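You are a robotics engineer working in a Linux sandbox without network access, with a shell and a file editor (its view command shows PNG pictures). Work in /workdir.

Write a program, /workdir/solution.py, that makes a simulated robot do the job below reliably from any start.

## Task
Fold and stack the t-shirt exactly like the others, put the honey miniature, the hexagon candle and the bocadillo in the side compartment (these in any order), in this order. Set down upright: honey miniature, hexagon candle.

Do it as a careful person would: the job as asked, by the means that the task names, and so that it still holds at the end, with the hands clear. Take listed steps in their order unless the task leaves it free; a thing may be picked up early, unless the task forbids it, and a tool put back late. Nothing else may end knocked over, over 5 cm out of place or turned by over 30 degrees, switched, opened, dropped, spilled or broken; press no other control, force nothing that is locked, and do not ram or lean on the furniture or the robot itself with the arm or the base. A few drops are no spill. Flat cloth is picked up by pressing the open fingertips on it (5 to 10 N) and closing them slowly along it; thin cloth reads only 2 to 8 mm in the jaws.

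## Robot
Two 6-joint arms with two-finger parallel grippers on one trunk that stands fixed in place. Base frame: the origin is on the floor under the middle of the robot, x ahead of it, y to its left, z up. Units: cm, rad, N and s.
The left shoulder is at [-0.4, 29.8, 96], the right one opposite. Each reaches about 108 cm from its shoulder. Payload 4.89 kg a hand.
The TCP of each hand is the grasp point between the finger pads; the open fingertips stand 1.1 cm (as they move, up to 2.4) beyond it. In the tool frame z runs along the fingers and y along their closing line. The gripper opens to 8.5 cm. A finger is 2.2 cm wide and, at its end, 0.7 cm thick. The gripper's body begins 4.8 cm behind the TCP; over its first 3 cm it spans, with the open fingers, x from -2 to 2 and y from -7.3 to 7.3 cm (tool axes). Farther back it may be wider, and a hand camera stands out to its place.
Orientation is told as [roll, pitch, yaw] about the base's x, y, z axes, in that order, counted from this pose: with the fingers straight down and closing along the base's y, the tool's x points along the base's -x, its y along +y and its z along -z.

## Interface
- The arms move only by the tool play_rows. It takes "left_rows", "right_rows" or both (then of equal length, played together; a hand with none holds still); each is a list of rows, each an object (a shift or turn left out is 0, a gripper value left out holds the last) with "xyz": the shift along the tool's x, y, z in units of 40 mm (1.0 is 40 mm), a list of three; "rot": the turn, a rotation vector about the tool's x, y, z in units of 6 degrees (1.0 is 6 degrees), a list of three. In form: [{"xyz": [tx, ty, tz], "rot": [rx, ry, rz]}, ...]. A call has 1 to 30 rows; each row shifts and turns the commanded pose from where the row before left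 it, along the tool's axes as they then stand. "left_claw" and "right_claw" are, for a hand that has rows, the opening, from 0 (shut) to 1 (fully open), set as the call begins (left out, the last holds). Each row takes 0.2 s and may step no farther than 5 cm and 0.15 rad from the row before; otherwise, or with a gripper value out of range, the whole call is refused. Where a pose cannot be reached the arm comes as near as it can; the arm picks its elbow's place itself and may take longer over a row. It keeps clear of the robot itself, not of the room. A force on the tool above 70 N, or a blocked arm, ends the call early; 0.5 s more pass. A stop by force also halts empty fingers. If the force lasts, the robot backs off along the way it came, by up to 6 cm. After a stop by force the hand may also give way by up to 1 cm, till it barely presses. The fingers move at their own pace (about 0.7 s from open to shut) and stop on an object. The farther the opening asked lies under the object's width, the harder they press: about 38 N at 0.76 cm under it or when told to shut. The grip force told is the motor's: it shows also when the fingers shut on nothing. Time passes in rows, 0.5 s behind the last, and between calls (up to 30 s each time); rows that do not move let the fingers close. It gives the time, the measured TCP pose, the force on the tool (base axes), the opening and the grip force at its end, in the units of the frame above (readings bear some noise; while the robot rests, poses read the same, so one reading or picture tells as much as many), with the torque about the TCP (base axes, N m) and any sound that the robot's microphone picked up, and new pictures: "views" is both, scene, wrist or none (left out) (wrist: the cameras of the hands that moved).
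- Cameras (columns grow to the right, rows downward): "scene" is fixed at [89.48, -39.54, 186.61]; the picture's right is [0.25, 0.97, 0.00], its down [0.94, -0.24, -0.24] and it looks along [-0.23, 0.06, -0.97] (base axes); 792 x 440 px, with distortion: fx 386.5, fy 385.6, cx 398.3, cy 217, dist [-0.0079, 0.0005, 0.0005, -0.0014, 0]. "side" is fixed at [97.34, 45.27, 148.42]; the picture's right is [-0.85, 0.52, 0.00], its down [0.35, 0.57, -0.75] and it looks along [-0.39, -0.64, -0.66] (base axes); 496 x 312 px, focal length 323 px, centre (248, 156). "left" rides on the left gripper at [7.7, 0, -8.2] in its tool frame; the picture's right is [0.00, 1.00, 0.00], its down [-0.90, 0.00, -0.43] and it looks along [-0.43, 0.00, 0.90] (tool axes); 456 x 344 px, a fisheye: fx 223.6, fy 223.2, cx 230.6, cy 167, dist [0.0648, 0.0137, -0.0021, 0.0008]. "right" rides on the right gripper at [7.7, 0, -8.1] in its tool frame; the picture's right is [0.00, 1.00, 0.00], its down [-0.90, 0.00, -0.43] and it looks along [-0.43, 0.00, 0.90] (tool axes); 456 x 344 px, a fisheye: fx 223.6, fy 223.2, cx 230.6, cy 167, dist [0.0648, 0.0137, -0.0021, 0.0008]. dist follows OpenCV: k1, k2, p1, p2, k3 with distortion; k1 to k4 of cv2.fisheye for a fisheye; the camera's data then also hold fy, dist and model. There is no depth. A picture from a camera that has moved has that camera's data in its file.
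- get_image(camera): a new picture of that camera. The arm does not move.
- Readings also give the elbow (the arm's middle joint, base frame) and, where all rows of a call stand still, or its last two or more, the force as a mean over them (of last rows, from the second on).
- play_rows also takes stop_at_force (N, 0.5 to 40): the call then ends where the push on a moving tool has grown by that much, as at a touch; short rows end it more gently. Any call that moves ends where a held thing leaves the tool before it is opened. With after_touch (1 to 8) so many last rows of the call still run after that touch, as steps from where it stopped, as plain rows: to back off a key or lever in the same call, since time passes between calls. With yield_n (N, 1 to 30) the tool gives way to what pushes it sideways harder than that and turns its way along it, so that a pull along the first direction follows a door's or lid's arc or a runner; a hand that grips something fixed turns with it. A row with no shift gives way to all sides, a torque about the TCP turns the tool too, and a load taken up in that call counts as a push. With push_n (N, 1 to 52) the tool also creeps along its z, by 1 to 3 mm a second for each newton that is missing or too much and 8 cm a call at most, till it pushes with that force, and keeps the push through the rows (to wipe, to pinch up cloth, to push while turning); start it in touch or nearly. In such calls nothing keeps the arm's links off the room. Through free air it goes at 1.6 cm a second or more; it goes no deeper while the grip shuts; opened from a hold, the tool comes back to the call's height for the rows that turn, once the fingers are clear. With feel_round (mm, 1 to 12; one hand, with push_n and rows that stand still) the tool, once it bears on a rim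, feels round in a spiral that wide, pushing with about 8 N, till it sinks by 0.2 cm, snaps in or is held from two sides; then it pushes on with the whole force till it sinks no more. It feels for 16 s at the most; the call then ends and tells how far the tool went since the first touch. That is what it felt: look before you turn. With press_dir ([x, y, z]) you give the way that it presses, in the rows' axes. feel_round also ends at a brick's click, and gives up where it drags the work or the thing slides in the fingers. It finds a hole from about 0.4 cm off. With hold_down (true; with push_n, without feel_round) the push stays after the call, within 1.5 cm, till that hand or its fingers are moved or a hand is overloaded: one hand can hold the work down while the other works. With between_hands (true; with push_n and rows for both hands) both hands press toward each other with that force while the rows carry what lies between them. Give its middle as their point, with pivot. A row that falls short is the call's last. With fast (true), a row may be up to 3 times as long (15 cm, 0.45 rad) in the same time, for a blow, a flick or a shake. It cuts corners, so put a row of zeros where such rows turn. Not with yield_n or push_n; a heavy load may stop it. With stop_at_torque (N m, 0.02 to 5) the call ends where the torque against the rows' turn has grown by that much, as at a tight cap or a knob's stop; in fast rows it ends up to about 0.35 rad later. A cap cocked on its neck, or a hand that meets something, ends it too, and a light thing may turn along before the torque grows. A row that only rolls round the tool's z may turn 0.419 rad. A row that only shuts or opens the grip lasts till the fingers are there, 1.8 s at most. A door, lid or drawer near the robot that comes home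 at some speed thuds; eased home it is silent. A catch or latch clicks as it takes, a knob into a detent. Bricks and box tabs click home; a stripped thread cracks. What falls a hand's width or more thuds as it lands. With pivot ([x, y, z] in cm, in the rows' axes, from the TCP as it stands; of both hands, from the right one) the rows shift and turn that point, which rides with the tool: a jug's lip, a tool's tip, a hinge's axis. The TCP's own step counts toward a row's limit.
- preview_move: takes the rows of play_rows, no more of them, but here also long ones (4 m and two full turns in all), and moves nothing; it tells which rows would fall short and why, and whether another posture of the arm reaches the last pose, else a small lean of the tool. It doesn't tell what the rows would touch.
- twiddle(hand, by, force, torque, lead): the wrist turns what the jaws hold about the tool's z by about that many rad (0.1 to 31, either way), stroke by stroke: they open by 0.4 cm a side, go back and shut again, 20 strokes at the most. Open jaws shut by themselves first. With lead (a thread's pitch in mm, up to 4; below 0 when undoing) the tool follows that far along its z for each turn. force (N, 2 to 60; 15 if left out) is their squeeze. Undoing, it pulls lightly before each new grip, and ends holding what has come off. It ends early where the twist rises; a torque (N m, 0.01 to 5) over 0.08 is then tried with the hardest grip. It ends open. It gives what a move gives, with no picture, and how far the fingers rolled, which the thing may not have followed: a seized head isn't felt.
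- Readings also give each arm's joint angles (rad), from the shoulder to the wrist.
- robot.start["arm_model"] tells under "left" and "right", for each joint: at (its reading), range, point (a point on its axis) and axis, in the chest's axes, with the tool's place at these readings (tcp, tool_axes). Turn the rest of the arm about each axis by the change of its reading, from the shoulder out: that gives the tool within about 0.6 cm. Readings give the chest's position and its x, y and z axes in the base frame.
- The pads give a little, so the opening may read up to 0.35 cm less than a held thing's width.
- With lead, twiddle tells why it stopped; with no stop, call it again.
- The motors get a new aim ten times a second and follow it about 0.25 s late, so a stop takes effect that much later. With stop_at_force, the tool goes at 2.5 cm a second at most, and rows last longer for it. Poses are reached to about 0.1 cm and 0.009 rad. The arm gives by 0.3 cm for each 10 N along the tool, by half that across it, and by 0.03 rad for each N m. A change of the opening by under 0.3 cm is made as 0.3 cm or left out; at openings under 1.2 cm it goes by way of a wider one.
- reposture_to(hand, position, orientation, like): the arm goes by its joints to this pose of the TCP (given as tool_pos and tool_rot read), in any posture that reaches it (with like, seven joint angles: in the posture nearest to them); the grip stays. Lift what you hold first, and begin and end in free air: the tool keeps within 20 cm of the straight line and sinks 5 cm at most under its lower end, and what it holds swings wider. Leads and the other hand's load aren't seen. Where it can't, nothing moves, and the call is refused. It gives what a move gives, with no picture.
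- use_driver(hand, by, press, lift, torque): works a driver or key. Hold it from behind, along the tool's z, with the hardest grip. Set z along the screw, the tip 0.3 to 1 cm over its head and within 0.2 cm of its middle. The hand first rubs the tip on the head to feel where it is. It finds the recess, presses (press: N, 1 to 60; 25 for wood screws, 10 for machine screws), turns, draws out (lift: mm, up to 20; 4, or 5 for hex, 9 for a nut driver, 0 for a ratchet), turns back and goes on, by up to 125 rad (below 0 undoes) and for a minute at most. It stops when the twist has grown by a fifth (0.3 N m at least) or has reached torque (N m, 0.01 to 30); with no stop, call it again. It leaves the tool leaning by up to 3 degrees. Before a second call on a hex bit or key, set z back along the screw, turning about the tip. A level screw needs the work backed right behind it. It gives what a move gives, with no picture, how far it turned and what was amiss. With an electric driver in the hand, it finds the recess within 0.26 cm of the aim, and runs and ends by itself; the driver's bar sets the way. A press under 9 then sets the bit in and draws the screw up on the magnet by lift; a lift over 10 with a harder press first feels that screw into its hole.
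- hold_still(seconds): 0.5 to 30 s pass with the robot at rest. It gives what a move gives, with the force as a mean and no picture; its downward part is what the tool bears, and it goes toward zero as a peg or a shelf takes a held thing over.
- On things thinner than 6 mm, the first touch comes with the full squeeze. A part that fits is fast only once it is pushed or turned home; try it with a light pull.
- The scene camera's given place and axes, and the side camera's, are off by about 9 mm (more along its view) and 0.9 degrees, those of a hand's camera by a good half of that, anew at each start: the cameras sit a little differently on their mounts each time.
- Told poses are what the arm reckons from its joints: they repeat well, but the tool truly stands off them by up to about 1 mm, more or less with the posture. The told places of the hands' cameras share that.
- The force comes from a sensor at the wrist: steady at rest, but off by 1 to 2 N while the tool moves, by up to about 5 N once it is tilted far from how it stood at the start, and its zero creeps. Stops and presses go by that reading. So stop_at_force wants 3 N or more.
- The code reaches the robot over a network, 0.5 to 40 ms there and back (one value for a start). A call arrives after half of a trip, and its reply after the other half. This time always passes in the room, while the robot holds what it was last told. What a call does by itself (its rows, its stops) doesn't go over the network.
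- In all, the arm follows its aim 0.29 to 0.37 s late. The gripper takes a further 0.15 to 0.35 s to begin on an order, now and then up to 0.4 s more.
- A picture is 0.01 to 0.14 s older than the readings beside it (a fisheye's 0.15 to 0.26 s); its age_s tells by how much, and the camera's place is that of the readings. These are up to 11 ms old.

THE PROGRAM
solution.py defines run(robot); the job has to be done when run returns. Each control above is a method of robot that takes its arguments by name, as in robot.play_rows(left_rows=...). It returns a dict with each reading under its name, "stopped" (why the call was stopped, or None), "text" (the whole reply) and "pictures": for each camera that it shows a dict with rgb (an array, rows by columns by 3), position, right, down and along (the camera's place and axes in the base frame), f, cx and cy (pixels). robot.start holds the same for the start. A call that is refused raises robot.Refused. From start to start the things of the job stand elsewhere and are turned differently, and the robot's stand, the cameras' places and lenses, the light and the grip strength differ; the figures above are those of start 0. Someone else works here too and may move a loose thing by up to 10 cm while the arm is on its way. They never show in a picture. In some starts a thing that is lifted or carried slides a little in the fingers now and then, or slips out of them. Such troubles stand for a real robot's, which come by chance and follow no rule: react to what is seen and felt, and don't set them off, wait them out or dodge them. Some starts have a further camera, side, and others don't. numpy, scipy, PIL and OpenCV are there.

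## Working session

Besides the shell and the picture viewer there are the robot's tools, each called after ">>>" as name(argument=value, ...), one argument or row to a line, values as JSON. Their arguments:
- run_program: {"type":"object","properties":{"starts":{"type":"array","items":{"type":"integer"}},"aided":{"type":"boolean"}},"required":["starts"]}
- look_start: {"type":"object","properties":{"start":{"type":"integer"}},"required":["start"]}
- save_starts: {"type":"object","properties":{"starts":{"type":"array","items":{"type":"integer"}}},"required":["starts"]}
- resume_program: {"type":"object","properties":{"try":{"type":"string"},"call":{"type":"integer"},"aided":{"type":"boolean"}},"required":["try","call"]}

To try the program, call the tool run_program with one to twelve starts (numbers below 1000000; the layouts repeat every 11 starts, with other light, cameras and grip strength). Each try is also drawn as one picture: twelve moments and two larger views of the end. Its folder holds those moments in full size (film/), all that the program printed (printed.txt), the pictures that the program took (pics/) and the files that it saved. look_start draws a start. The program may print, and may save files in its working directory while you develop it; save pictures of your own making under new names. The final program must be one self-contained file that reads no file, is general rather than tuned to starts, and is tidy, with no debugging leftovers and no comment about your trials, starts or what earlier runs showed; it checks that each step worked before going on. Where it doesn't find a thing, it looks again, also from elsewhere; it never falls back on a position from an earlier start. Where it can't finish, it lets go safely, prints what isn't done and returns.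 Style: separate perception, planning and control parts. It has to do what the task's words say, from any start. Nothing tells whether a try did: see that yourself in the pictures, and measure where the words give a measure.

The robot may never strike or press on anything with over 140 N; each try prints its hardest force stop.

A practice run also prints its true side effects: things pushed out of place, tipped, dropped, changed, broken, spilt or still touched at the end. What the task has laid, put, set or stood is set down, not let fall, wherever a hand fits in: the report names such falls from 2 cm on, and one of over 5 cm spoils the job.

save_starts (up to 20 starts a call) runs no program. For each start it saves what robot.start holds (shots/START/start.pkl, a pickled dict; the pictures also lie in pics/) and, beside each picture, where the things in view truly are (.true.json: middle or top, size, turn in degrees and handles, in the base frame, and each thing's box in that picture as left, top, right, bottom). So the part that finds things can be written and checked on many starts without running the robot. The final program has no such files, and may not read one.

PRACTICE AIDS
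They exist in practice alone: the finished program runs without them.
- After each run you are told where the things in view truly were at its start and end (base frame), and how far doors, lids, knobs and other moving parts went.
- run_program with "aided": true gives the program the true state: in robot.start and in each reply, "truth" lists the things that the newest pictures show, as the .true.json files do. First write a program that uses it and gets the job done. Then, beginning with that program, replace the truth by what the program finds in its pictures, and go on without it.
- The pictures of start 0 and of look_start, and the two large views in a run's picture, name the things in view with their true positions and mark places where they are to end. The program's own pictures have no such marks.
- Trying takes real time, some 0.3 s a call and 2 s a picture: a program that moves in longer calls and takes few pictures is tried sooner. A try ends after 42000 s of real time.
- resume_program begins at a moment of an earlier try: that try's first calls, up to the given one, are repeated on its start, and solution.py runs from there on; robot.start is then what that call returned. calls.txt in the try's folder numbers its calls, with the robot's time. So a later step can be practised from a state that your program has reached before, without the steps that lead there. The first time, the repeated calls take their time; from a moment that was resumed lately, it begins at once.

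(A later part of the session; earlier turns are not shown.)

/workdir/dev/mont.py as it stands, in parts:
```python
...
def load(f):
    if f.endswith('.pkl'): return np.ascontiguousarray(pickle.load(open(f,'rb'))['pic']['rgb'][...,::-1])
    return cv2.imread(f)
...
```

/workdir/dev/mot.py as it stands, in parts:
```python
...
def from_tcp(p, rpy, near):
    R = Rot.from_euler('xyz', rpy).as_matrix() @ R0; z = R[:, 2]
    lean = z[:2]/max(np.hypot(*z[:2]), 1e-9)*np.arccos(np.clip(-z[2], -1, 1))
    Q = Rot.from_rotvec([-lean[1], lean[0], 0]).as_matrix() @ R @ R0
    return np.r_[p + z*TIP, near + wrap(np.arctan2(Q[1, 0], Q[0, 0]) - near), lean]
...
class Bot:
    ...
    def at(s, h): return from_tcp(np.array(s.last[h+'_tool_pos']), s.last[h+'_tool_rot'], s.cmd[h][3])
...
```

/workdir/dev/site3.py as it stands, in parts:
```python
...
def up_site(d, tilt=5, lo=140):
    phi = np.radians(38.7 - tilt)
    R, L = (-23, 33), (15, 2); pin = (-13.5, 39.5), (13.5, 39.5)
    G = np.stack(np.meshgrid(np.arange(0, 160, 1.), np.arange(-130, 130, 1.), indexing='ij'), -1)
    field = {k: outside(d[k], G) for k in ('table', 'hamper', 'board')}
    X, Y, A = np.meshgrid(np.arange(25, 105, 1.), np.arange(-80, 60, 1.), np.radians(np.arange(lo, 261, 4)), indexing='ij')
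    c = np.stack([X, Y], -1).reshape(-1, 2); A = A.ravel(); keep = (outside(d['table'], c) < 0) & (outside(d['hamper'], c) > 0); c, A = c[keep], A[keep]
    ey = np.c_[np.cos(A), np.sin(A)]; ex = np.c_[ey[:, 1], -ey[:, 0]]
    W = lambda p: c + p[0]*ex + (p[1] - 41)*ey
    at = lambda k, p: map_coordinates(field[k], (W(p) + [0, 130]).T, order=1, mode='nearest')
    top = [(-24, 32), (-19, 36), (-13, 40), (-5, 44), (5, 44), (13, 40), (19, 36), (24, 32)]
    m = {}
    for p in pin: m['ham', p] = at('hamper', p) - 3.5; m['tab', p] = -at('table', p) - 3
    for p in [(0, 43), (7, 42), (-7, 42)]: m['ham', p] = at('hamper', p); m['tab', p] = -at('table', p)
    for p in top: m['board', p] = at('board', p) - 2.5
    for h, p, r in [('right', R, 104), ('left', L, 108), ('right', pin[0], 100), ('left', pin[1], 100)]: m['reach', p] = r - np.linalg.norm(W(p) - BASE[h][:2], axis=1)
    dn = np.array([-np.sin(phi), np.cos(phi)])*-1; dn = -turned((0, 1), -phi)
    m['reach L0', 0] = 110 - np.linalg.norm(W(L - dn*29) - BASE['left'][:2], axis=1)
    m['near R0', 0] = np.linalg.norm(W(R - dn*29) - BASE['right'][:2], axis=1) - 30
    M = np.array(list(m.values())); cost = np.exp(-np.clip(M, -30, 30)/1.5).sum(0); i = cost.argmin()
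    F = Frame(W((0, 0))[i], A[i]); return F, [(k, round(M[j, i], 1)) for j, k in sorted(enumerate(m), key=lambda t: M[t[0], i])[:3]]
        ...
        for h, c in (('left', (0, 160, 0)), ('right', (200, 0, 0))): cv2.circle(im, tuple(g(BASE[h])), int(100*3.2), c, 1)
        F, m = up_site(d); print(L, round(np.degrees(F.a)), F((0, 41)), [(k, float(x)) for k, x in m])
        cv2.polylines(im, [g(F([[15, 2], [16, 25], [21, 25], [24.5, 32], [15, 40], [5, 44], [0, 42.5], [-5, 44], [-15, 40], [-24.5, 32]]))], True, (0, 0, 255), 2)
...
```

```bash
cd /workdir/dev; cat mont.py sheet.py crop.py raw.py fake.py t9.py ../solution.py; python - <<'E'
import re
s=open('site3.py').read()
s=s.replace("    for p in top: m['board', p] = at('board', p) - 2.5\n","    for p in top: m['board', p] = at('board', p) - 2.5\n    for p in [(15, 2), (24, 32), (-24, 32), (0, 14), (-15, 25)]: m['on', p] = 5 - at('table', p)\n")
open('site3.py','w').write(s)
E
python site3.py
```

```text
#!/usr/bin/env python3
"""mont.py out cols height files... (pkl or png)"""
import sys, pickle, cv2, numpy as np, os
def load(f):
    if f.endswith('.pkl'): return np.ascontiguousarray(pickle.load(open(f,'rb'))['pic']['rgb'][...,::-1])
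    return cv2.imread(f)
def grid(ims, cols, H=None):
    if H: ims=[cv2.resize(i,(int(i.shape[1]*H/i.shape[0]),H),interpolation=cv2.INTER_CUBIC if H>i.shape[0] else cv2.INTER_AREA) for i in ims]
    h=max(i.shape[0] for i in ims)
    ims=[np.pad(i,((0,h-i.shape[0]),(0,2),(0,0))) for i in ims]
    rows=[np.hstack(ims[i:i+cols]) for i in range(0,len(ims),cols)]
    w=max(r.shape[1] for r in rows)
    return np.vstack([np.pad(r,((0,2),(0,w-r.shape[1]),(0,0))) for r in rows])
def label(im,t):
    cv2.putText(im,t,(4,14),0,0.5,(0,0,0),3); cv2.putText(im,t,(4,14),0,0.5,(255,255,255),1); return im
if __name__=='__main__':
    out,cols,H=sys.argv[1],int(sys.argv[2]),int(sys.argv[3]); ims=[]
    for f in sys.argv[4:]:
        i=load(f); i=cv2.resize(i,(int(i.shape[1]*H/i.shape[0]),H),interpolation=cv2.INTER_CUBIC if H>i.shape[0] else cv2.INTER_AREA)
        ims.append(label(i,f.split('start')[-1].rsplit('.',1)[0]))
    cv2.imwrite(out,grid(ims,cols))
#!/usr/bin/env python3
"""sheet.py run out px/cm tags(regex) starts... : ortho views in the shirt frame, one row a start"""
import sys, glob, re
from mot import *; from mont import *; from site_ import Frame
def plan_view(d, res, box=(-30, 30, -8, 52), z=75.2):
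    F = Frame(*d['frame']); C = Cam(d['pic']); xs = np.arange(box[0], box[1], 1/res); ys = np.arange(box[3], box[2], -1/res)
    P = F(np.stack(np.meshgrid(xs, ys), -1)); uv = C.project(np.concatenate([P, np.full(P.shape[:2] + (1,), z)], -1)).astype(np.float32)
    return np.ascontiguousarray(cv2.remap(C.rgb, uv[..., 0], uv[..., 1], cv2.INTER_CUBIC)[..., ::-1])
if __name__ == '__main__':
    run, out, res, tags = sys.argv[1], sys.argv[2], float(sys.argv[3]), sys.argv[4]; rows = []
    box = eval(os.environ.get('BOX', '(-30,30,-8,52)'))
    for s in sys.argv[5:]:
        ims = []
        for f in sorted(glob.glob(f'/workdir/runs/{run}_start{s}/[0-9]*.pkl')):
            t = os.path.basename(f)[2:].rsplit('_', 1)[0]; d = pickle.load(open(f, 'rb'))
            if re.fullmatch(tags, t) and 'frame' in d: ims.append(label(plan_view(d, res, box, 80.5 if t in ('done', 'half') else 75.2), f'{s} {t}'))
        if ims: rows.append(grid(ims, 99))
    cv2.imwrite(f'/workdir/v/{out}.png', grid(rows, int(os.environ.get('COLS', 1))))
#!/usr/bin/env python3
"""crop.py out cols size_cm files... : crops round the shirt's true centre"""
import sys
from mot import *; from mont import *
ims=[]
for f in sys.argv[4:]:
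    d=pickle.load(open(f,'rb')); C=Cam(d['pic']); t=[t for t in d['truth'] or [] if t['name']=='yellow t-shirt']
    c=np.array(t[0]['centre']) if t else (np.array(d['state']['left_tool_pos'])+d['state']['right_tool_pos'])/2-[0,0,15]
    uv=C.project(c); r=float(sys.argv[3])/2*C.fx/np.linalg.norm(c-C.pos); N=int(os.environ.get('N',400)); k=N/2/r
    im=cv2.warpAffine(np.ascontiguousarray(C.rgb[...,::-1]),np.array([[k,0,N/2-k*uv[0]],[0,k,N/2-k*uv[1]]]),(N,N),flags=cv2.INTER_CUBIC)
    ims.append(label(im,f.split('start')[-1][:-4]))
cv2.imwrite(f'/workdir/v/{sys.argv[1]}.png',grid(ims,int(sys.argv[2])))
#!/usr/bin/env python3
"""raw.py out cols scale files..."""
import sys
from mot import *; from mont import *
k=float(sys.argv[3]); ims=[label(cv2.resize(np.ascontiguousarray(pickle.load(open(f,'rb'))['pic']['rgb'][...,::-1]),None,fx=k,fy=k,interpolation=cv2.INTER_CUBIC if k>1 else cv2.INTER_AREA),f.split('start')[-1][:-4]) for f in sys.argv[4:]]
cv2.imwrite(f'/workdir/v/{sys.argv[1]}.png',grid(ims,int(sys.argv[2])))
"""kinematic stand-in robot to catch errors before a slow run"""
import pickle, json, sys, os, numpy as np
from mot import *
class Refused(Exception): pass
class Fake:
    Refused = Refused
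    def __init__(s, n):
        s.start = pickle.load(open(f'/workdir/shots/{n}/start.pkl', 'rb')); s.st = dict(s.start)
        s.start['truth'] = s.truth = [t for c in ('scene', 'side') for t in json.load(open(f'/workdir/shots/{n}/pics/000_{c}.true.json'))['things']]
        s.P = {h: (np.array(s.st[h+'_tool_pos']), Rot.from_euler('xyz', s.st[h+'_tool_rot']).as_matrix() @ R0) for h in HANDS}
    def reply(s):
        for h in HANDS: s.st[h+'_tool_pos'] = s.P[h][0]; s.st[h+'_tool_rot'] = Rot.from_matrix(s.P[h][1] @ R0).as_euler('xyz')
        return dict(s.st, truth=s.truth)
    def play_rows(s, **k):
        s.st['text'] = ''; s.st['stopped'] = None; m = 3 if k.get('fast') else 1
        for h in HANDS:
            if h+'_claw' in k: s.st[h+'_width'] = max(0.2, k[h+'_claw']*8.5); assert 0 <= k[h+'_claw'] <= 1
            rows = k.get(h+'_rows', []); assert len(rows) <= 30
            for r in rows:
                p, R = s.P[h]; d = np.array(r.get('xyz', [0, 0, 0]))*4; w = np.array(r.get('rot', [0, 0, 0]))*np.radians(6)
                assert np.linalg.norm(d) <= 5*m and np.linalg.norm(w) <= .15*m, (d, w)
                s.P[h] = p + R @ d, R @ Rot.from_rotvec(w).as_matrix()
                P = from_tcp(s.P[h][0], Rot.from_matrix(s.P[h][1] @ R0).as_euler('xyz'), 0); a = arm(h, P)
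                if a[0] < 0 or abs(a[1]) > 3 or a[2] < 83: print('   REACH', h, P, np.round(a, 1).tolist())
                if 'stop_at_force' in k and P[2] <= 74.5: s.st['stopped'] = 'force'; break
        s.st['clock'] += 0.5 + 0.2*max(len(k.get(h+'_rows', [])) for h in HANDS)
        return s.reply()
    def get_image(s, camera): return s.reply()
import os, sys, exp, fake, numpy as np
os.makedirs('/tmp/f', exist_ok=True); os.chdir('/tmp/f'); open('log.txt','w')
def shirt(b):
    if not hasattr(b,'hung'): return np.vstack([b.truth['yellow t-shirt']['own_corners'], b.truth['yellow t-shirt']['neck']])
    return np.array([b.cmd['right'][:3]-[0,0,b.hung]]*5)
exp.X.shirt=shirt; L=exp.X.log
def log(b,tag='',hands=exp.HANDS):
    if tag=='hung': b.hung=47
    if tag=='level': b.hung=38
    L(b,tag,hands)
exp.X.log=log; S=exp.X.stretch
exp.X.stretch=lambda b,most,*a: S(b,most/3,*a)
exp.fit_collar=lambda cam,F,z,*a:(F,0.,np.zeros(3))
for s in exp.STARTS:
    r=fake.Fake(s if s<20 else s%11); r.truth.append(dict(name='folded yellow t-shirt',centre=[96.3,52.6,78.2],yaw=86)) if s%11==2 else 0
    print(s); exp.run(r,s); print('  t',round(r.st['clock']))
import sys, os, re
sys.path.insert(0, '/workdir/dev')
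def run(robot):
    import exp
    m = re.search(r'start(\d+)', os.getcwd())
    exp.run(robot, int(m.group(1)) if m else 0)
0 228 [ 79. -39.] [(('reach', (13.5, 39.5)), 4.5), (('ham', (13.5, 39.5)), 4.6), (('board', (13, 40)), 5.9)]
1 140 [52. 23.] [(('ham', (-13.5, 39.5)), 5.3), (('tab', (13.5, 39.5)), 6.5), (('tab', (0, 43)), 7.2)]
2 212 [78. -3.] [(('reach', (-23, 33)), 10.0), (('tab', (13.5, 39.5)), 10.1), (('reach', (15, 2)), 10.2)]
3 244 [ 75. -41.] [(('ham', (13.5, 39.5)), 4.2), (('reach', (13.5, 39.5)), 4.9), (('board', (13, 40)), 5.2)]
4 228 [ 81. -40.] [(('reach', (13.5, 39.5)), 2.5), (('ham', (13.5, 39.5)), 2.8), (('reach', (-23, 33)), 6.3)]
5 220 [ 69. -48.] [(('reach', (13.5, 39.5)), 3.7), (('ham', (13.5, 39.5)), 4.0), (('board', (13, 40)), 4.8)]
6 224 [ 78. -39.] [(('ham', (13.5, 39.5)), 4.7), (('reach', (13.5, 39.5)), 5.2), (('board', (19, 36)), 7.3)]
7 140 [43.  4.] [(('ham', (-13.5, 39.5)), 7.1), (('tab', (-13.5, 39.5)), 7.5), (('board', (-24, 32)), 7.8)]
8 212 [ 57. -52.] [(('ham', (13.5, 39.5)), 5.5), (('board', (13, 40)), 6.1), (('board', (19, 36)), 6.6)]
9 140 [48. 12.] [(('ham', (-13.5, 39.5)), 2.3), (('tab', (13.5, 39.5)), 3.7), (('tab', (0, 43)), 4.4)]
10 140 [60. 22.] [(('ham', (-13.5, 39.5)), 5.4), (('tab', (13.5, 39.5)), 7.2), (('tab', (0, 43)), 7.9)]
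```

View /workdir/v/a.png

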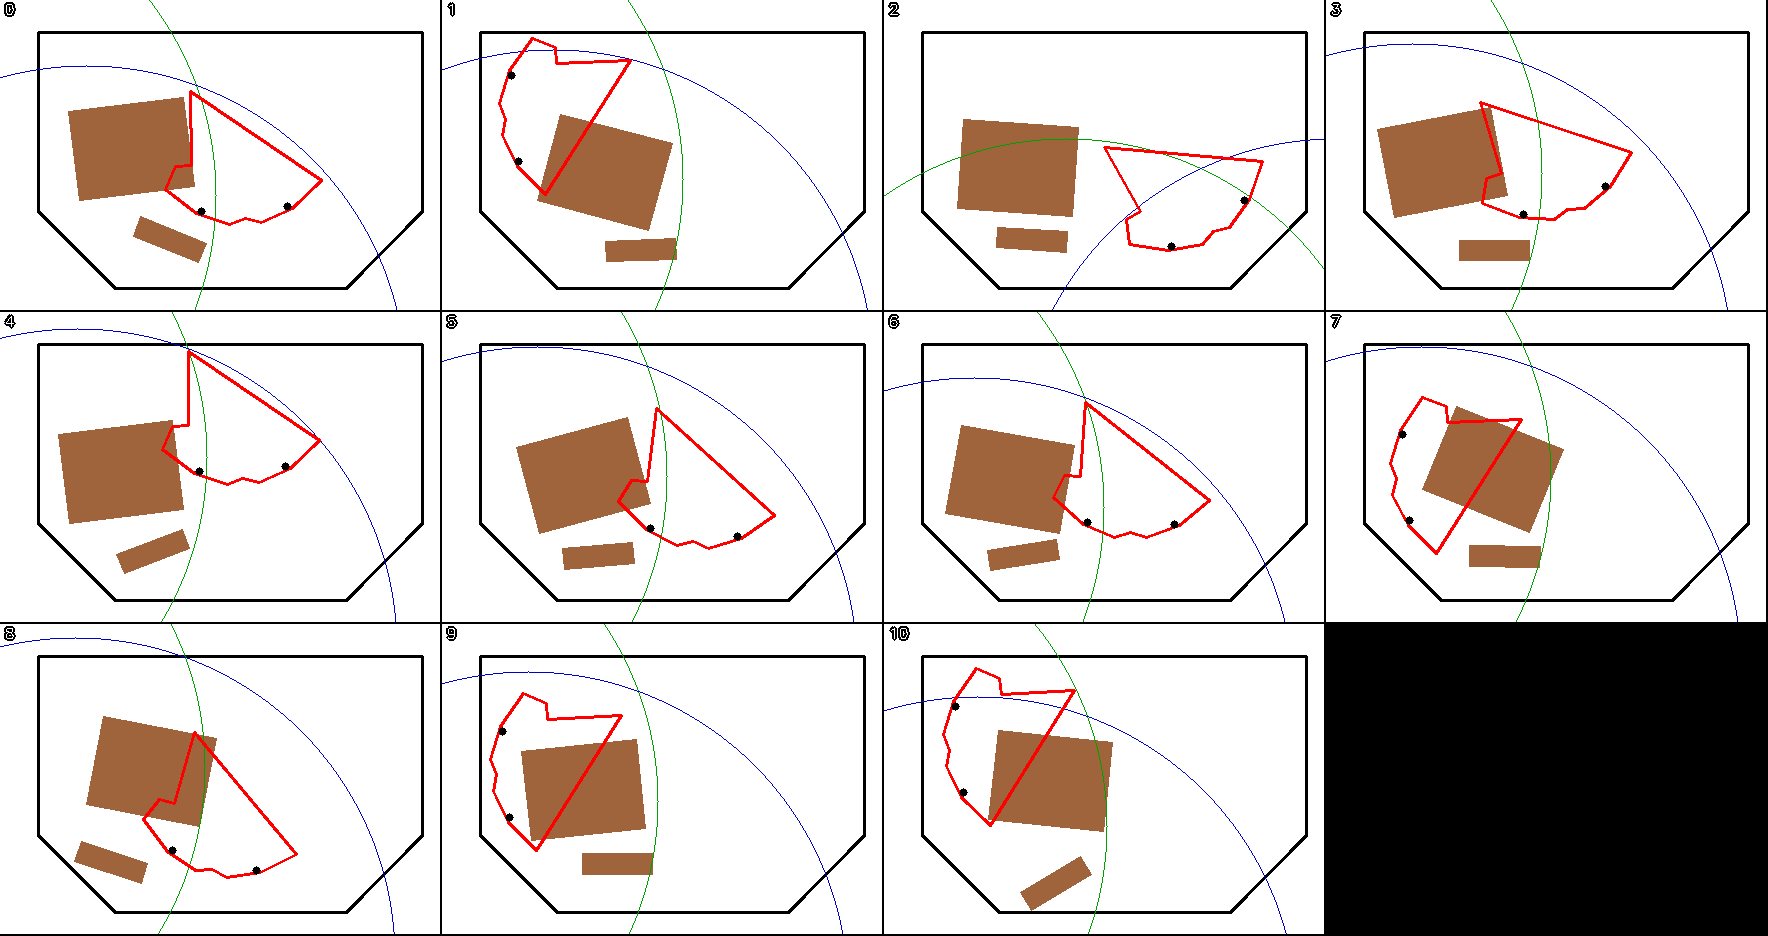

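```bash
cd /workdir/dev; sed -i 's/F, m = up_site(d); print/F, m = up_site(d, lo=int(os.environ.get("LO",140))); print/' site3.py; LO=196 python site3.py; grep -h -A3 "== diag" ../runs/011_start{1,7,10,0,5}/log.txt | cut -c1-260
```

```text
0 228 [ 79. -39.] [(('reach', (13.5, 39.5)), 4.5), (('ham', (13.5, 39.5)), 4.6), (('board', (13, 40)), 5.9)]
1 240 [ 78. -42.] [(('ham', (13.5, 39.5)), 2.5), (('reach', (13.5, 39.5)), 2.5), (('board', (13, 40)), 5.0)]
2 212 [78. -3.] [(('reach', (-23, 33)), 10.0), (('tab', (13.5, 39.5)), 10.1), (('reach', (15, 2)), 10.2)]
3 244 [ 75. -41.] [(('ham', (13.5, 39.5)), 4.2), (('reach', (13.5, 39.5)), 4.9), (('board', (13, 40)), 5.2)]
4 228 [ 81. -40.] [(('reach', (13.5, 39.5)), 2.5), (('ham', (13.5, 39.5)), 2.8), (('reach', (-23, 33)), 6.3)]
5 220 [ 69. -48.] [(('reach', (13.5, 39.5)), 3.7), (('ham', (13.5, 39.5)), 4.0), (('board', (13, 40)), 4.8)]
6 224 [ 78. -39.] [(('ham', (13.5, 39.5)), 4.7), (('reach', (13.5, 39.5)), 5.2), (('board', (19, 36)), 7.3)]
7 196 [41. -6.] [(('ham', (-13.5, 39.5)), 1.7), (('near R0', 0), 2.8), (('tab', (13.5, 39.5)), 2.9)]
8 212 [ 57. -52.] [(('ham', (13.5, 39.5)), 5.5), (('board', (13, 40)), 6.1), (('board', (19, 36)), 6.6)]
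9 260 [ 63. -47.] [(('tab', (13.5, 39.5)), 2.5), (('board', (5, 44)), 3.5), (('board', (24, 32)), 3.9)]
10 208 [48. -6.] [(('ham', (-13.5, 39.5)), 3.9), (('board', (-24, 32)), 4.8), (('tab', (13.5, 39.5)), 5.7)]
  == diag [-31.2  31.9   1. ] [-24.3  19.8   1.2] [-28.3  17.9   1.7] [-41.1  39.4  33.3] [-33.2  36.    9.1] top 34.7
#41 [65.4s r1567] laid L[92.  11.6] z80.89 F[-1.4  0.8  1. ] w8.51 R[38.9  2.2] z77.40 F[0.7 2.4 0.1] w0.29 
  == laid [ -3.6  50.5 -74.2] [-12.5  44.6 -74.2] [-20.8  41.1 -68.2] [-20.3  63.6 -73.1] [-13.7  54.3 -72.5] top -67.1
collar 2.47 [-12.5  44.5] -0.27 free [ 2.5 41.5] hem0 [ 7.  50.2]
--
  == diag [-8.2 37.  17.1] [10.8 39.2 37.4] [ 5.1 41.5 23.3] [-39.1  39.3  33.3] [-18.3  40.2  19.3] top 44.8
#23 [39.0s r1023] laid L[89.8  3.5] z80.92 F[-0.6 -0.6 -0.8] w0.21 R[41.  -4.7] z77.39 F[0.7 1.4 1.2] w0.27 
  == laid [ 7.2 29.1  0.2] [10.5  5.1  0.8] [16.  19.1  0.9] [-25.6  32.5   1.6] [-2.1 36.   0.3] top 6.9
collar 0.26 [-2.9 35.2] -0.28 free [-2.9 35.3] hem0 [11.3 38.8]
--
  == diag [-8.9 37.4 16.7] [12.8 38.4 36.5] [ 5.9 42.8 19.3] [-38.9  39.5  33.4] [-18.9  38.5  17.7] top 42.6
#23 [37.5s r959] laid L[94.3  8. ] z80.88 F[-3.4  0.6  0.3] w0.2 R[45.6 -0.2] z77.47 F[0.8 0.  0.5] w0.24 
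  == laid [10.3 28.9  0.3] [16.6  2.9  1.4] [21.9 21.8  0.7] [-20.3  33.4   3.8] [ 1.2 34.5  0.3] top 6.0
collar 0.26 [ 0.6 33.4] -0.15 free [ 0.1 33.3] hem0 [10.2 39. ]
--
  == diag [-9.  37.  17.9] [10.9 40.1 37.5] [ 1.  43.9 10.5] [-39.9  40.1  33.6] [-23.6  41.6  14.2] top 40.2
#24 [37.5s r781] laid L[91.3 -1. ] z80.87 F[ 0.6 -1.8 -0.1] w0.16 R[ 99.9 -51.2] z77.45 F[-0.9  0.3 -1. ] w0.24 
  == laid [ 8.2 29.2  0.3] [12.3  5.6  0.8] [22.1 33.8  1.4] [-25.   36.6   0.6] [-0.3 44.6  0.3] top 3.6
collar 0.25 [ 0.4 43.1] -0.08 free [ 0.4 43.1] hem0 [ 9.  28.8]
--
  == diag [-7.9 37.2 18.2] [ 9.8 40.3 37.8] [ 2.9 42.  11.4] [-39.   39.7  33.5] [-21.9  42.3  14.7] top 40.8
#30 [51.5s r1275] laid L[ 84.2 -12. ] z80.86 F[ 0.9 -1.6  0.2] w0.19 R[ 88.1 -61.1] z77.38 F[ 1.6  0.7 -0.8] w0.3 
  == laid [10.1 27.6  0.2] [14.7  4.8  0.4] [24.2 32.9  2.5] [-23.   33.4   1. ] [ 1.4 42.7  0.3] top 4.2
collar 0.41 [ 1.1 41.4] -0.02 free [ 0.6 41.4] hem0 [ 9.3 28.4]
```

View /workdir/v/a.png

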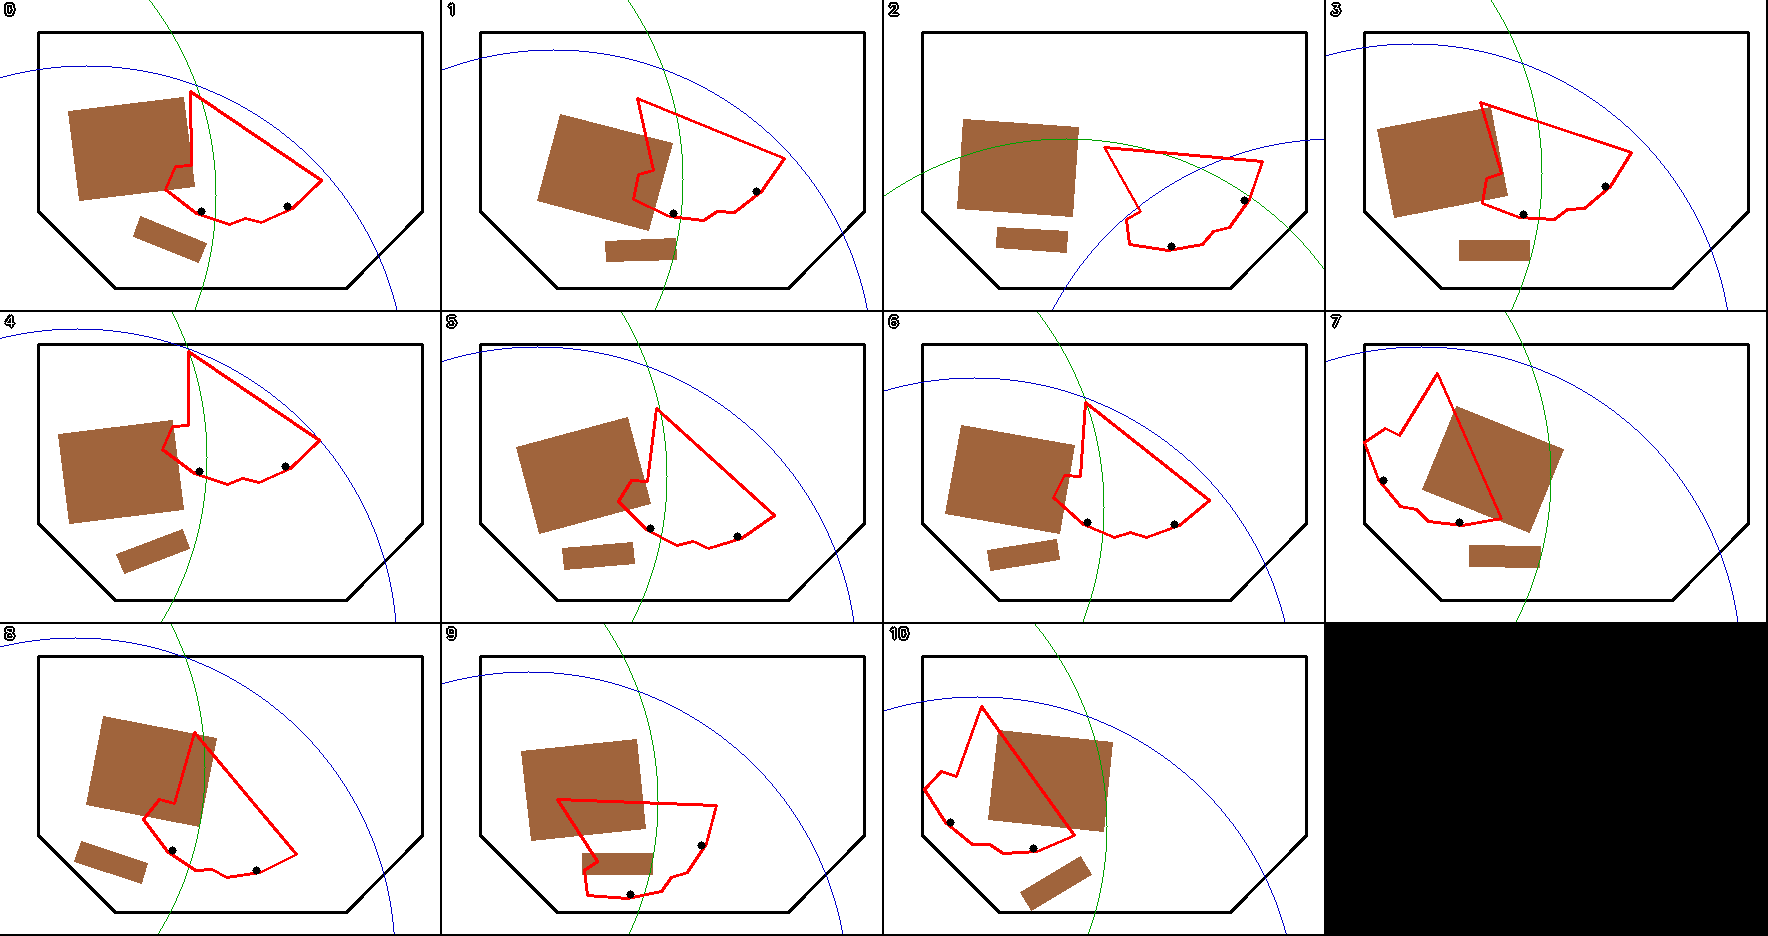

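```bash
cd /workdir/dev; ls ../runs/011_start7/ ../runs/011_start10 | head -80; N=380 python crop.py a 4 75 ../runs/011_start{7,10,0,5}/*diag_s*.pkl
```

```text
../runs/011_start10:
00pile_right.pkl
01heap_right.pkl
02hang_left.pkl
03hang_left.pkl
04diag_scene.pkl
05diag_side.pkl
06laid_right.pkl
calls.txt
film
film.png
fit.pk
log.txt
pics
printed.txt
solution.py

../runs/011_start7/:
00pile_right.pkl
01heap_right.pkl
02hang_left.pkl
03hang_left.pkl
04diag_scene.pkl
05diag_side.pkl
06laid_right.pkl
07sh_scene.pkl
08sh_side.pkl
09u_scene.pkl
10u_side.pkl
11v_scene.pkl
12v_side.pkl
13half_right.pkl
14a_scene.pkl
15a_side.pkl
16z_scene.pkl
17z_side.pkl
18y_scene.pkl
19y_side.pkl
20done_right.pkl
21done_scene.pkl
22done_side.pkl
23oblique_left.pkl
calls.txt
film
film.png
fit.pk
log.txt
pics
printed.txt
solution.py
```

View /workdir/v/a.png

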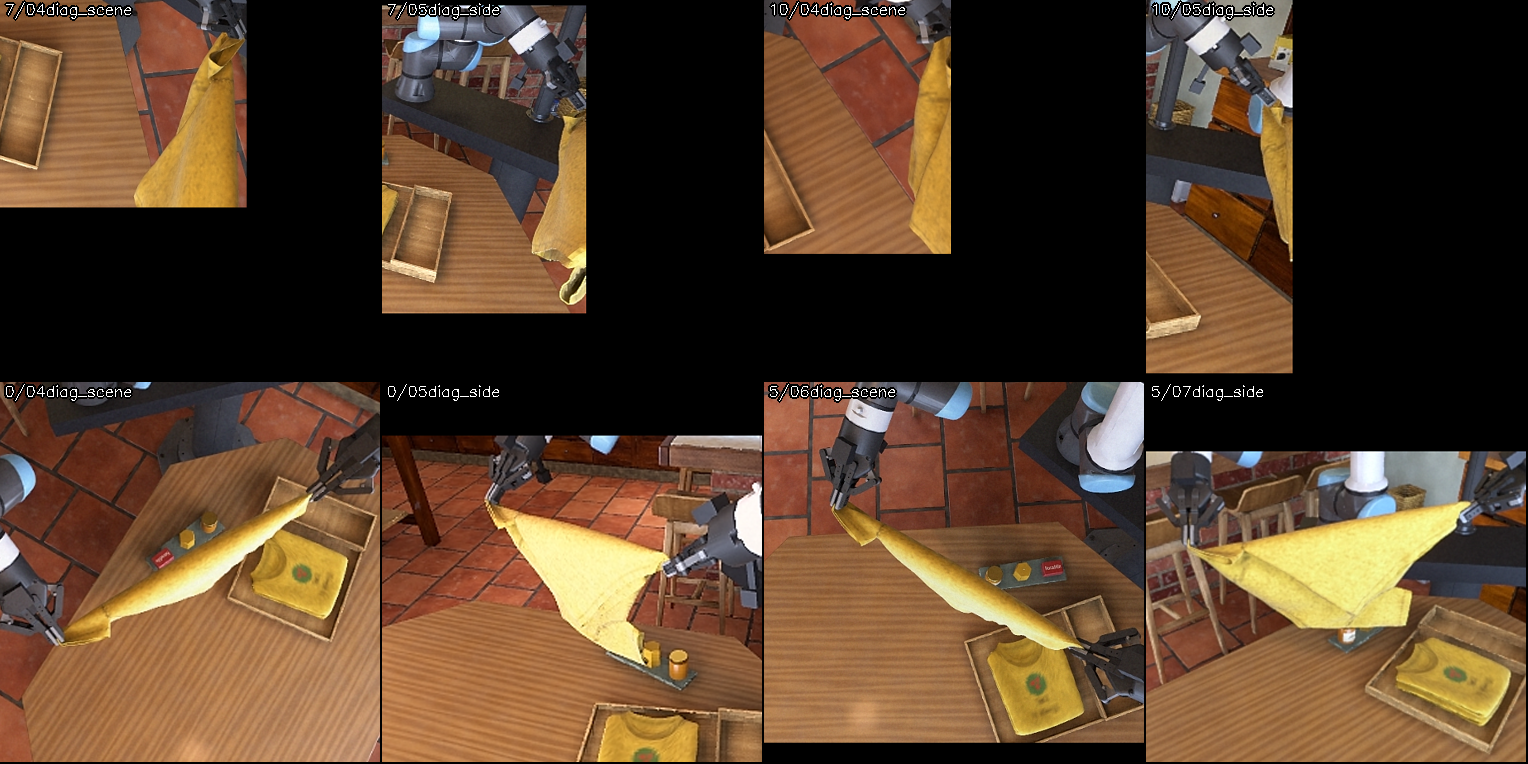

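```bash
cd /workdir/dev; COLS=2 BOX='(-32,20,2,42)' python sheet.py 011 a 8 'half|done' 5 0 3 4 6 14; for s in 5 0 3 4 6 14; do echo $s; grep -A1 -E "== (half|done)" ../runs/011_start$s/log.txt | cut -c1-220; done; N=380 python crop.py b 5 60 ../runs/011_start5/*{sh,u,v,a,z,y,done}_s*.pkl ../runs/011_start5/*oblique*.pkl
```

```text
5
  == half [-18.4   7.6  -4.5] [7.3 5.2 0.4] [10.1 -2.1 -4. ] [-25.8   3.7  -4.4] [-6.8  9.4  0.8] top 2.6
[ 9.6 -9.9] [8.7 5.7] [-25.8   3.8] [-20.   -8.9]
--
  == done [-0.4  9.6  0.2] [4.7 6.6 0.2] [-3.   0.7  1. ] [1.7 2.  0.1] [-0.   9.7  1. ] top 3.8
[  8.9 -10.2] [8.2 9.8] [-8.2 10.6] [ -8.1 -10.8]
0
  == half [-17.    7.3  -4.5] [6.7 3.1 0.6] [12.7  2.3 -0.5] [-24.   -1.4  -1.4] [-7.1  9.8  1.6] top 2.9
[ 9.5 -8.9] [10.9  5.1] [-22.7   6.4] [-21.4  -8.1]
--
  == done [2.1 7.2 0.2] [2.8 6.5 1.8] [-3.5  1.7  1.7] [0.4 2.3 0.1] [-0.3  9.5  0.6] top 4.4
[  8.3 -10.6] [9.4 8.2] [-9.4  9.6] [ -5.4 -11.2]
3
  == half [-17.3   7.   -3.8] [6.9 5.5 0.2] [15.1 -1.  -2.1] [-26.   -0.1  -3.5] [-6.2  9.6  1.1] top 4.1
[16.  -2.4] [8.6 6.6] [-23.4   4.8] [-20.   -7.7]
--
  == done [2.8 7.2 0.2] [1.9 7.9 0.5] [-2.6  0.6  2.3] [0.2 2.6 0.1] [0.5 9.5 0.6] top 5.8
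[  8.7 -10. ] [ 8.3 11.1] [-5.9 11.7] [-7.8 -9. ]
4
  == half [-16.4   8.1  -4.5] [2.7 5.4 0.4] [ 9.2 -1.2 -1.9] [-21.1   4.9  -3.8] [-5.   8.6  0.8] top 3.7
[ 9.8 -9.5] [5.3 9.9] [-22.    5.3] [-20.7  -7.1]
--
  == done [-3.9 12.  -1.1] [2.6 9.1 0.2] [-5.3  0.7  2.6] [2.  5.3 0.2] [ 1.1 10.2  1.5] top 4.1
[ 8.1 -9.1] [ 5.9 13.7] [-9.  11.8] [-8.4 -6.6]
6
  == half [-15.6   8.4  -4.5] [ 7.2 10.3  0.1] [12.3 -4.1 -1.2] [-25.    1.9  -4.2] [-5.2  8.9  1.9] top 3.7
[ 9.  10.3] [-26.3   2.3] [-23.5  -5. ] [ 8.6 -9. ]
--
  == done [-3.7 11.8  0.1] [ 4.8 10.5  0.2] [-4.6 -0.9  2.6] [1.2 2.2 0.1] [1.2 9.5 3.1] top 5.1
[9.5 8. ] [-7.6 12.8] [-8.2 -8.8] [ 7.9 -9.9]
14
  == half [-15.5   9.3  -4.5] [ 8.3 11.3 -3.9] [10.3  0.5 -4. ] [-26.6   0.4  -3.4] [-7.8  9.7  1. ] top 2.7
[12.2 -7.3] [ 9.4 11.6] [-26.   1.] [-24.3  -5.3]
--
  == done [-0.8 11.6 -0.1] [-1.9  9.8  1.1] [-2.9  1.4  2.1] [-0.9  0.4  0.1] [-1.8 10.9  1.6] top 4.3
[ 8.3 -9. ] [ 6.8 12.3] [-7.3 12.7] [-7.9 -9.3]
```

View /workdir/v/a.png

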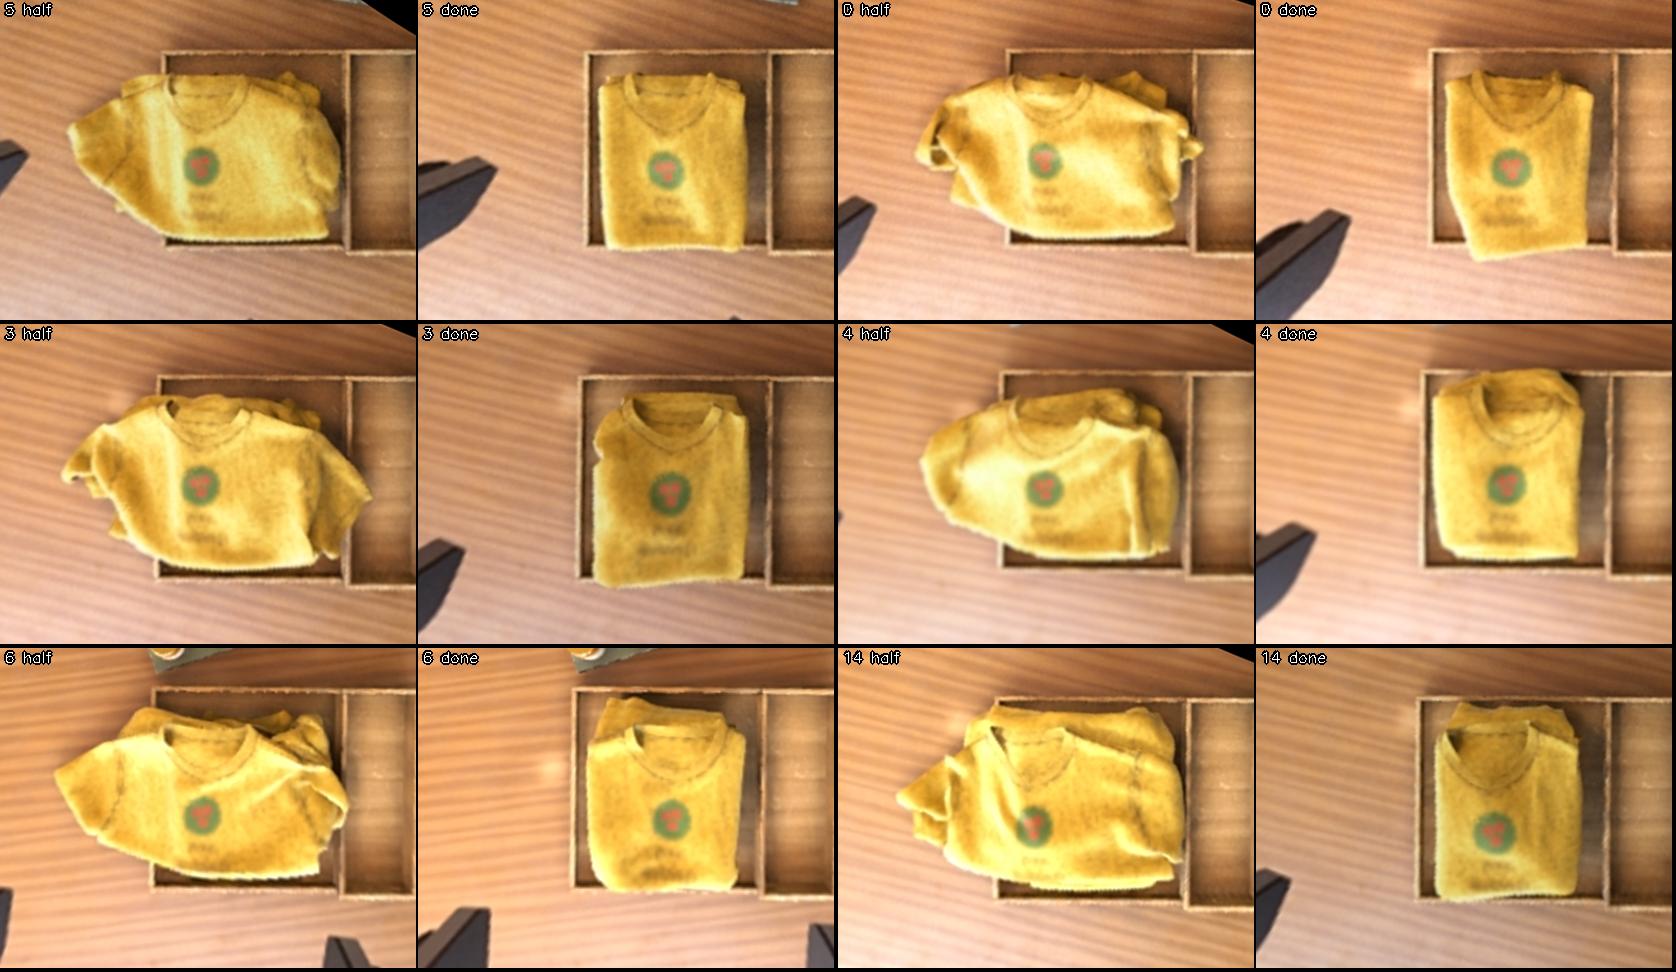

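View /workdir/v/b.png

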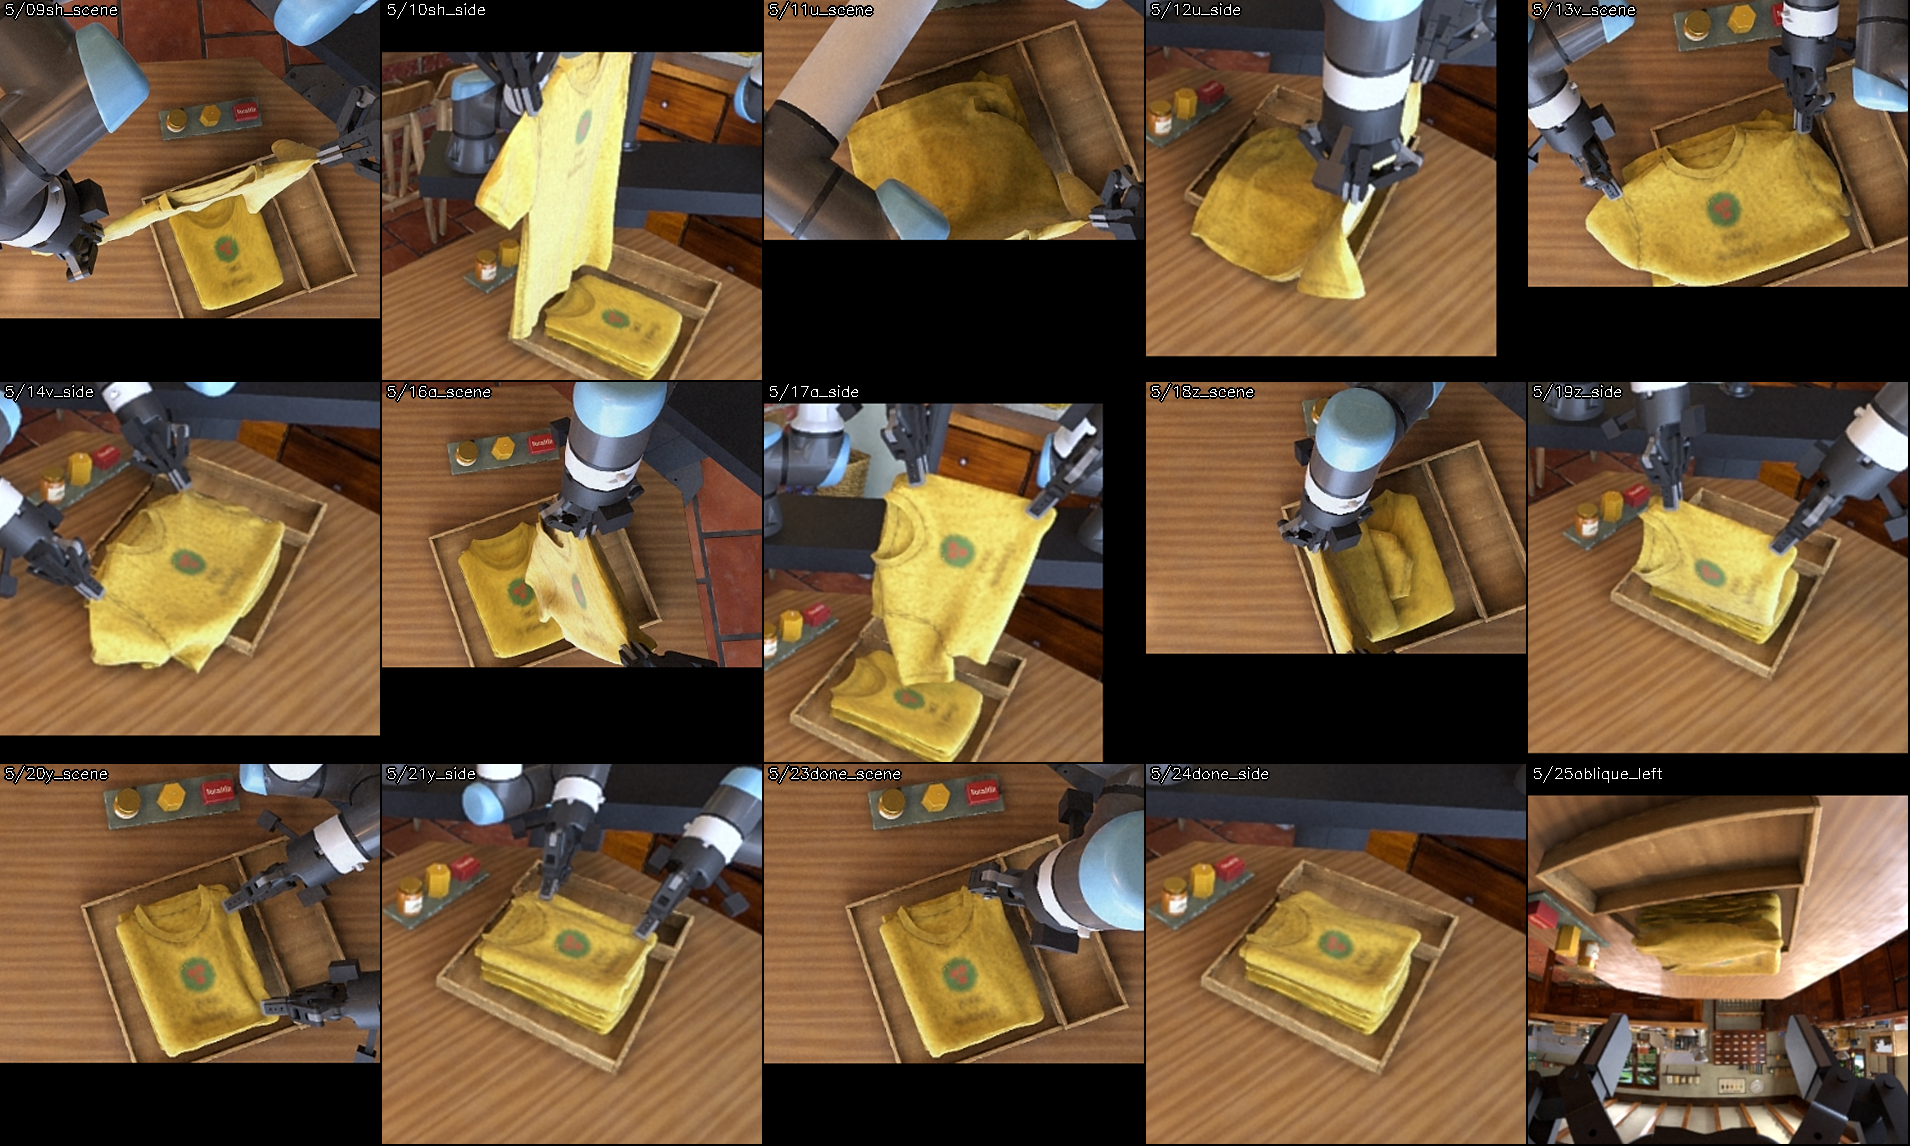

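```bash
cd /workdir/dev; python - <<'E'
import pickle,glob
from mot import *
d=pickle.load(open(glob.glob('../runs/011_start5/*done_right.pkl')[0],'rb'))
for t in d['truth']:
    if 'shirt' in t['name']: print(t)
print()
for run in ('010','011'):
  for f in sorted(glob.glob(f'../runs/{run}_start*/0[23]hang_left.pkl')):
    d=pickle.load(open(f,'rb')); t=[t for t in d['truth'] or [] if t['name']=='yellow t-shirt']
    if not t: continue
    k=np.vstack([t[0]['own_corners'],t[0]['neck']]); st=d['state']; P=from_tcp(np.array(st['right_tool_pos']),st['right_tool_rot'],0)
    print(f[8:22], *(k[[1,2,0,4]]-P[:3]), st['right_width'], round(st['clock'],1))
E
```

```text
{'name': 'yellow t-shirt', 'centre': [62.7, -11.6, 80.7], 'corners': [[59.9, 1.0, 82.7], [50.5, -16.7, 80.7], [64.3, -25.6, 80.4], [74.9, -7.0, 80.7]], 'top_z': 83.0, 'own_corners': [[58.1, -20.8, 79.4], [55.1, -15.7, 79.4], [64.8, -14.4, 80.2], [60.0, -13.2, 79.3]], 'lies_open': 0.27, 'neck': [57.7, -20.7, 80.2]}
{'name': 'folded yellow t-shirt', 'centre': [62.5, -12.3, 78.2], 'size': [18.9, 22.9, 2.1], 'yaw': 150.0, 'tilt': 0, 'foot_top_z': [77.2, 79.3]}
{'name': 'folded yellow t-shirt', 'centre': [62.5, -12.9, 76.1], 'size': [18.9, 22.9, 2.1], 'yaw': 150.0, 'tilt': 0, 'foot_top_z': [74.9, 77.3]}
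Traceback (most recent call last):
  File "<stdin>", line 11, in <module>
KeyError: 'right_tool_pos'
```

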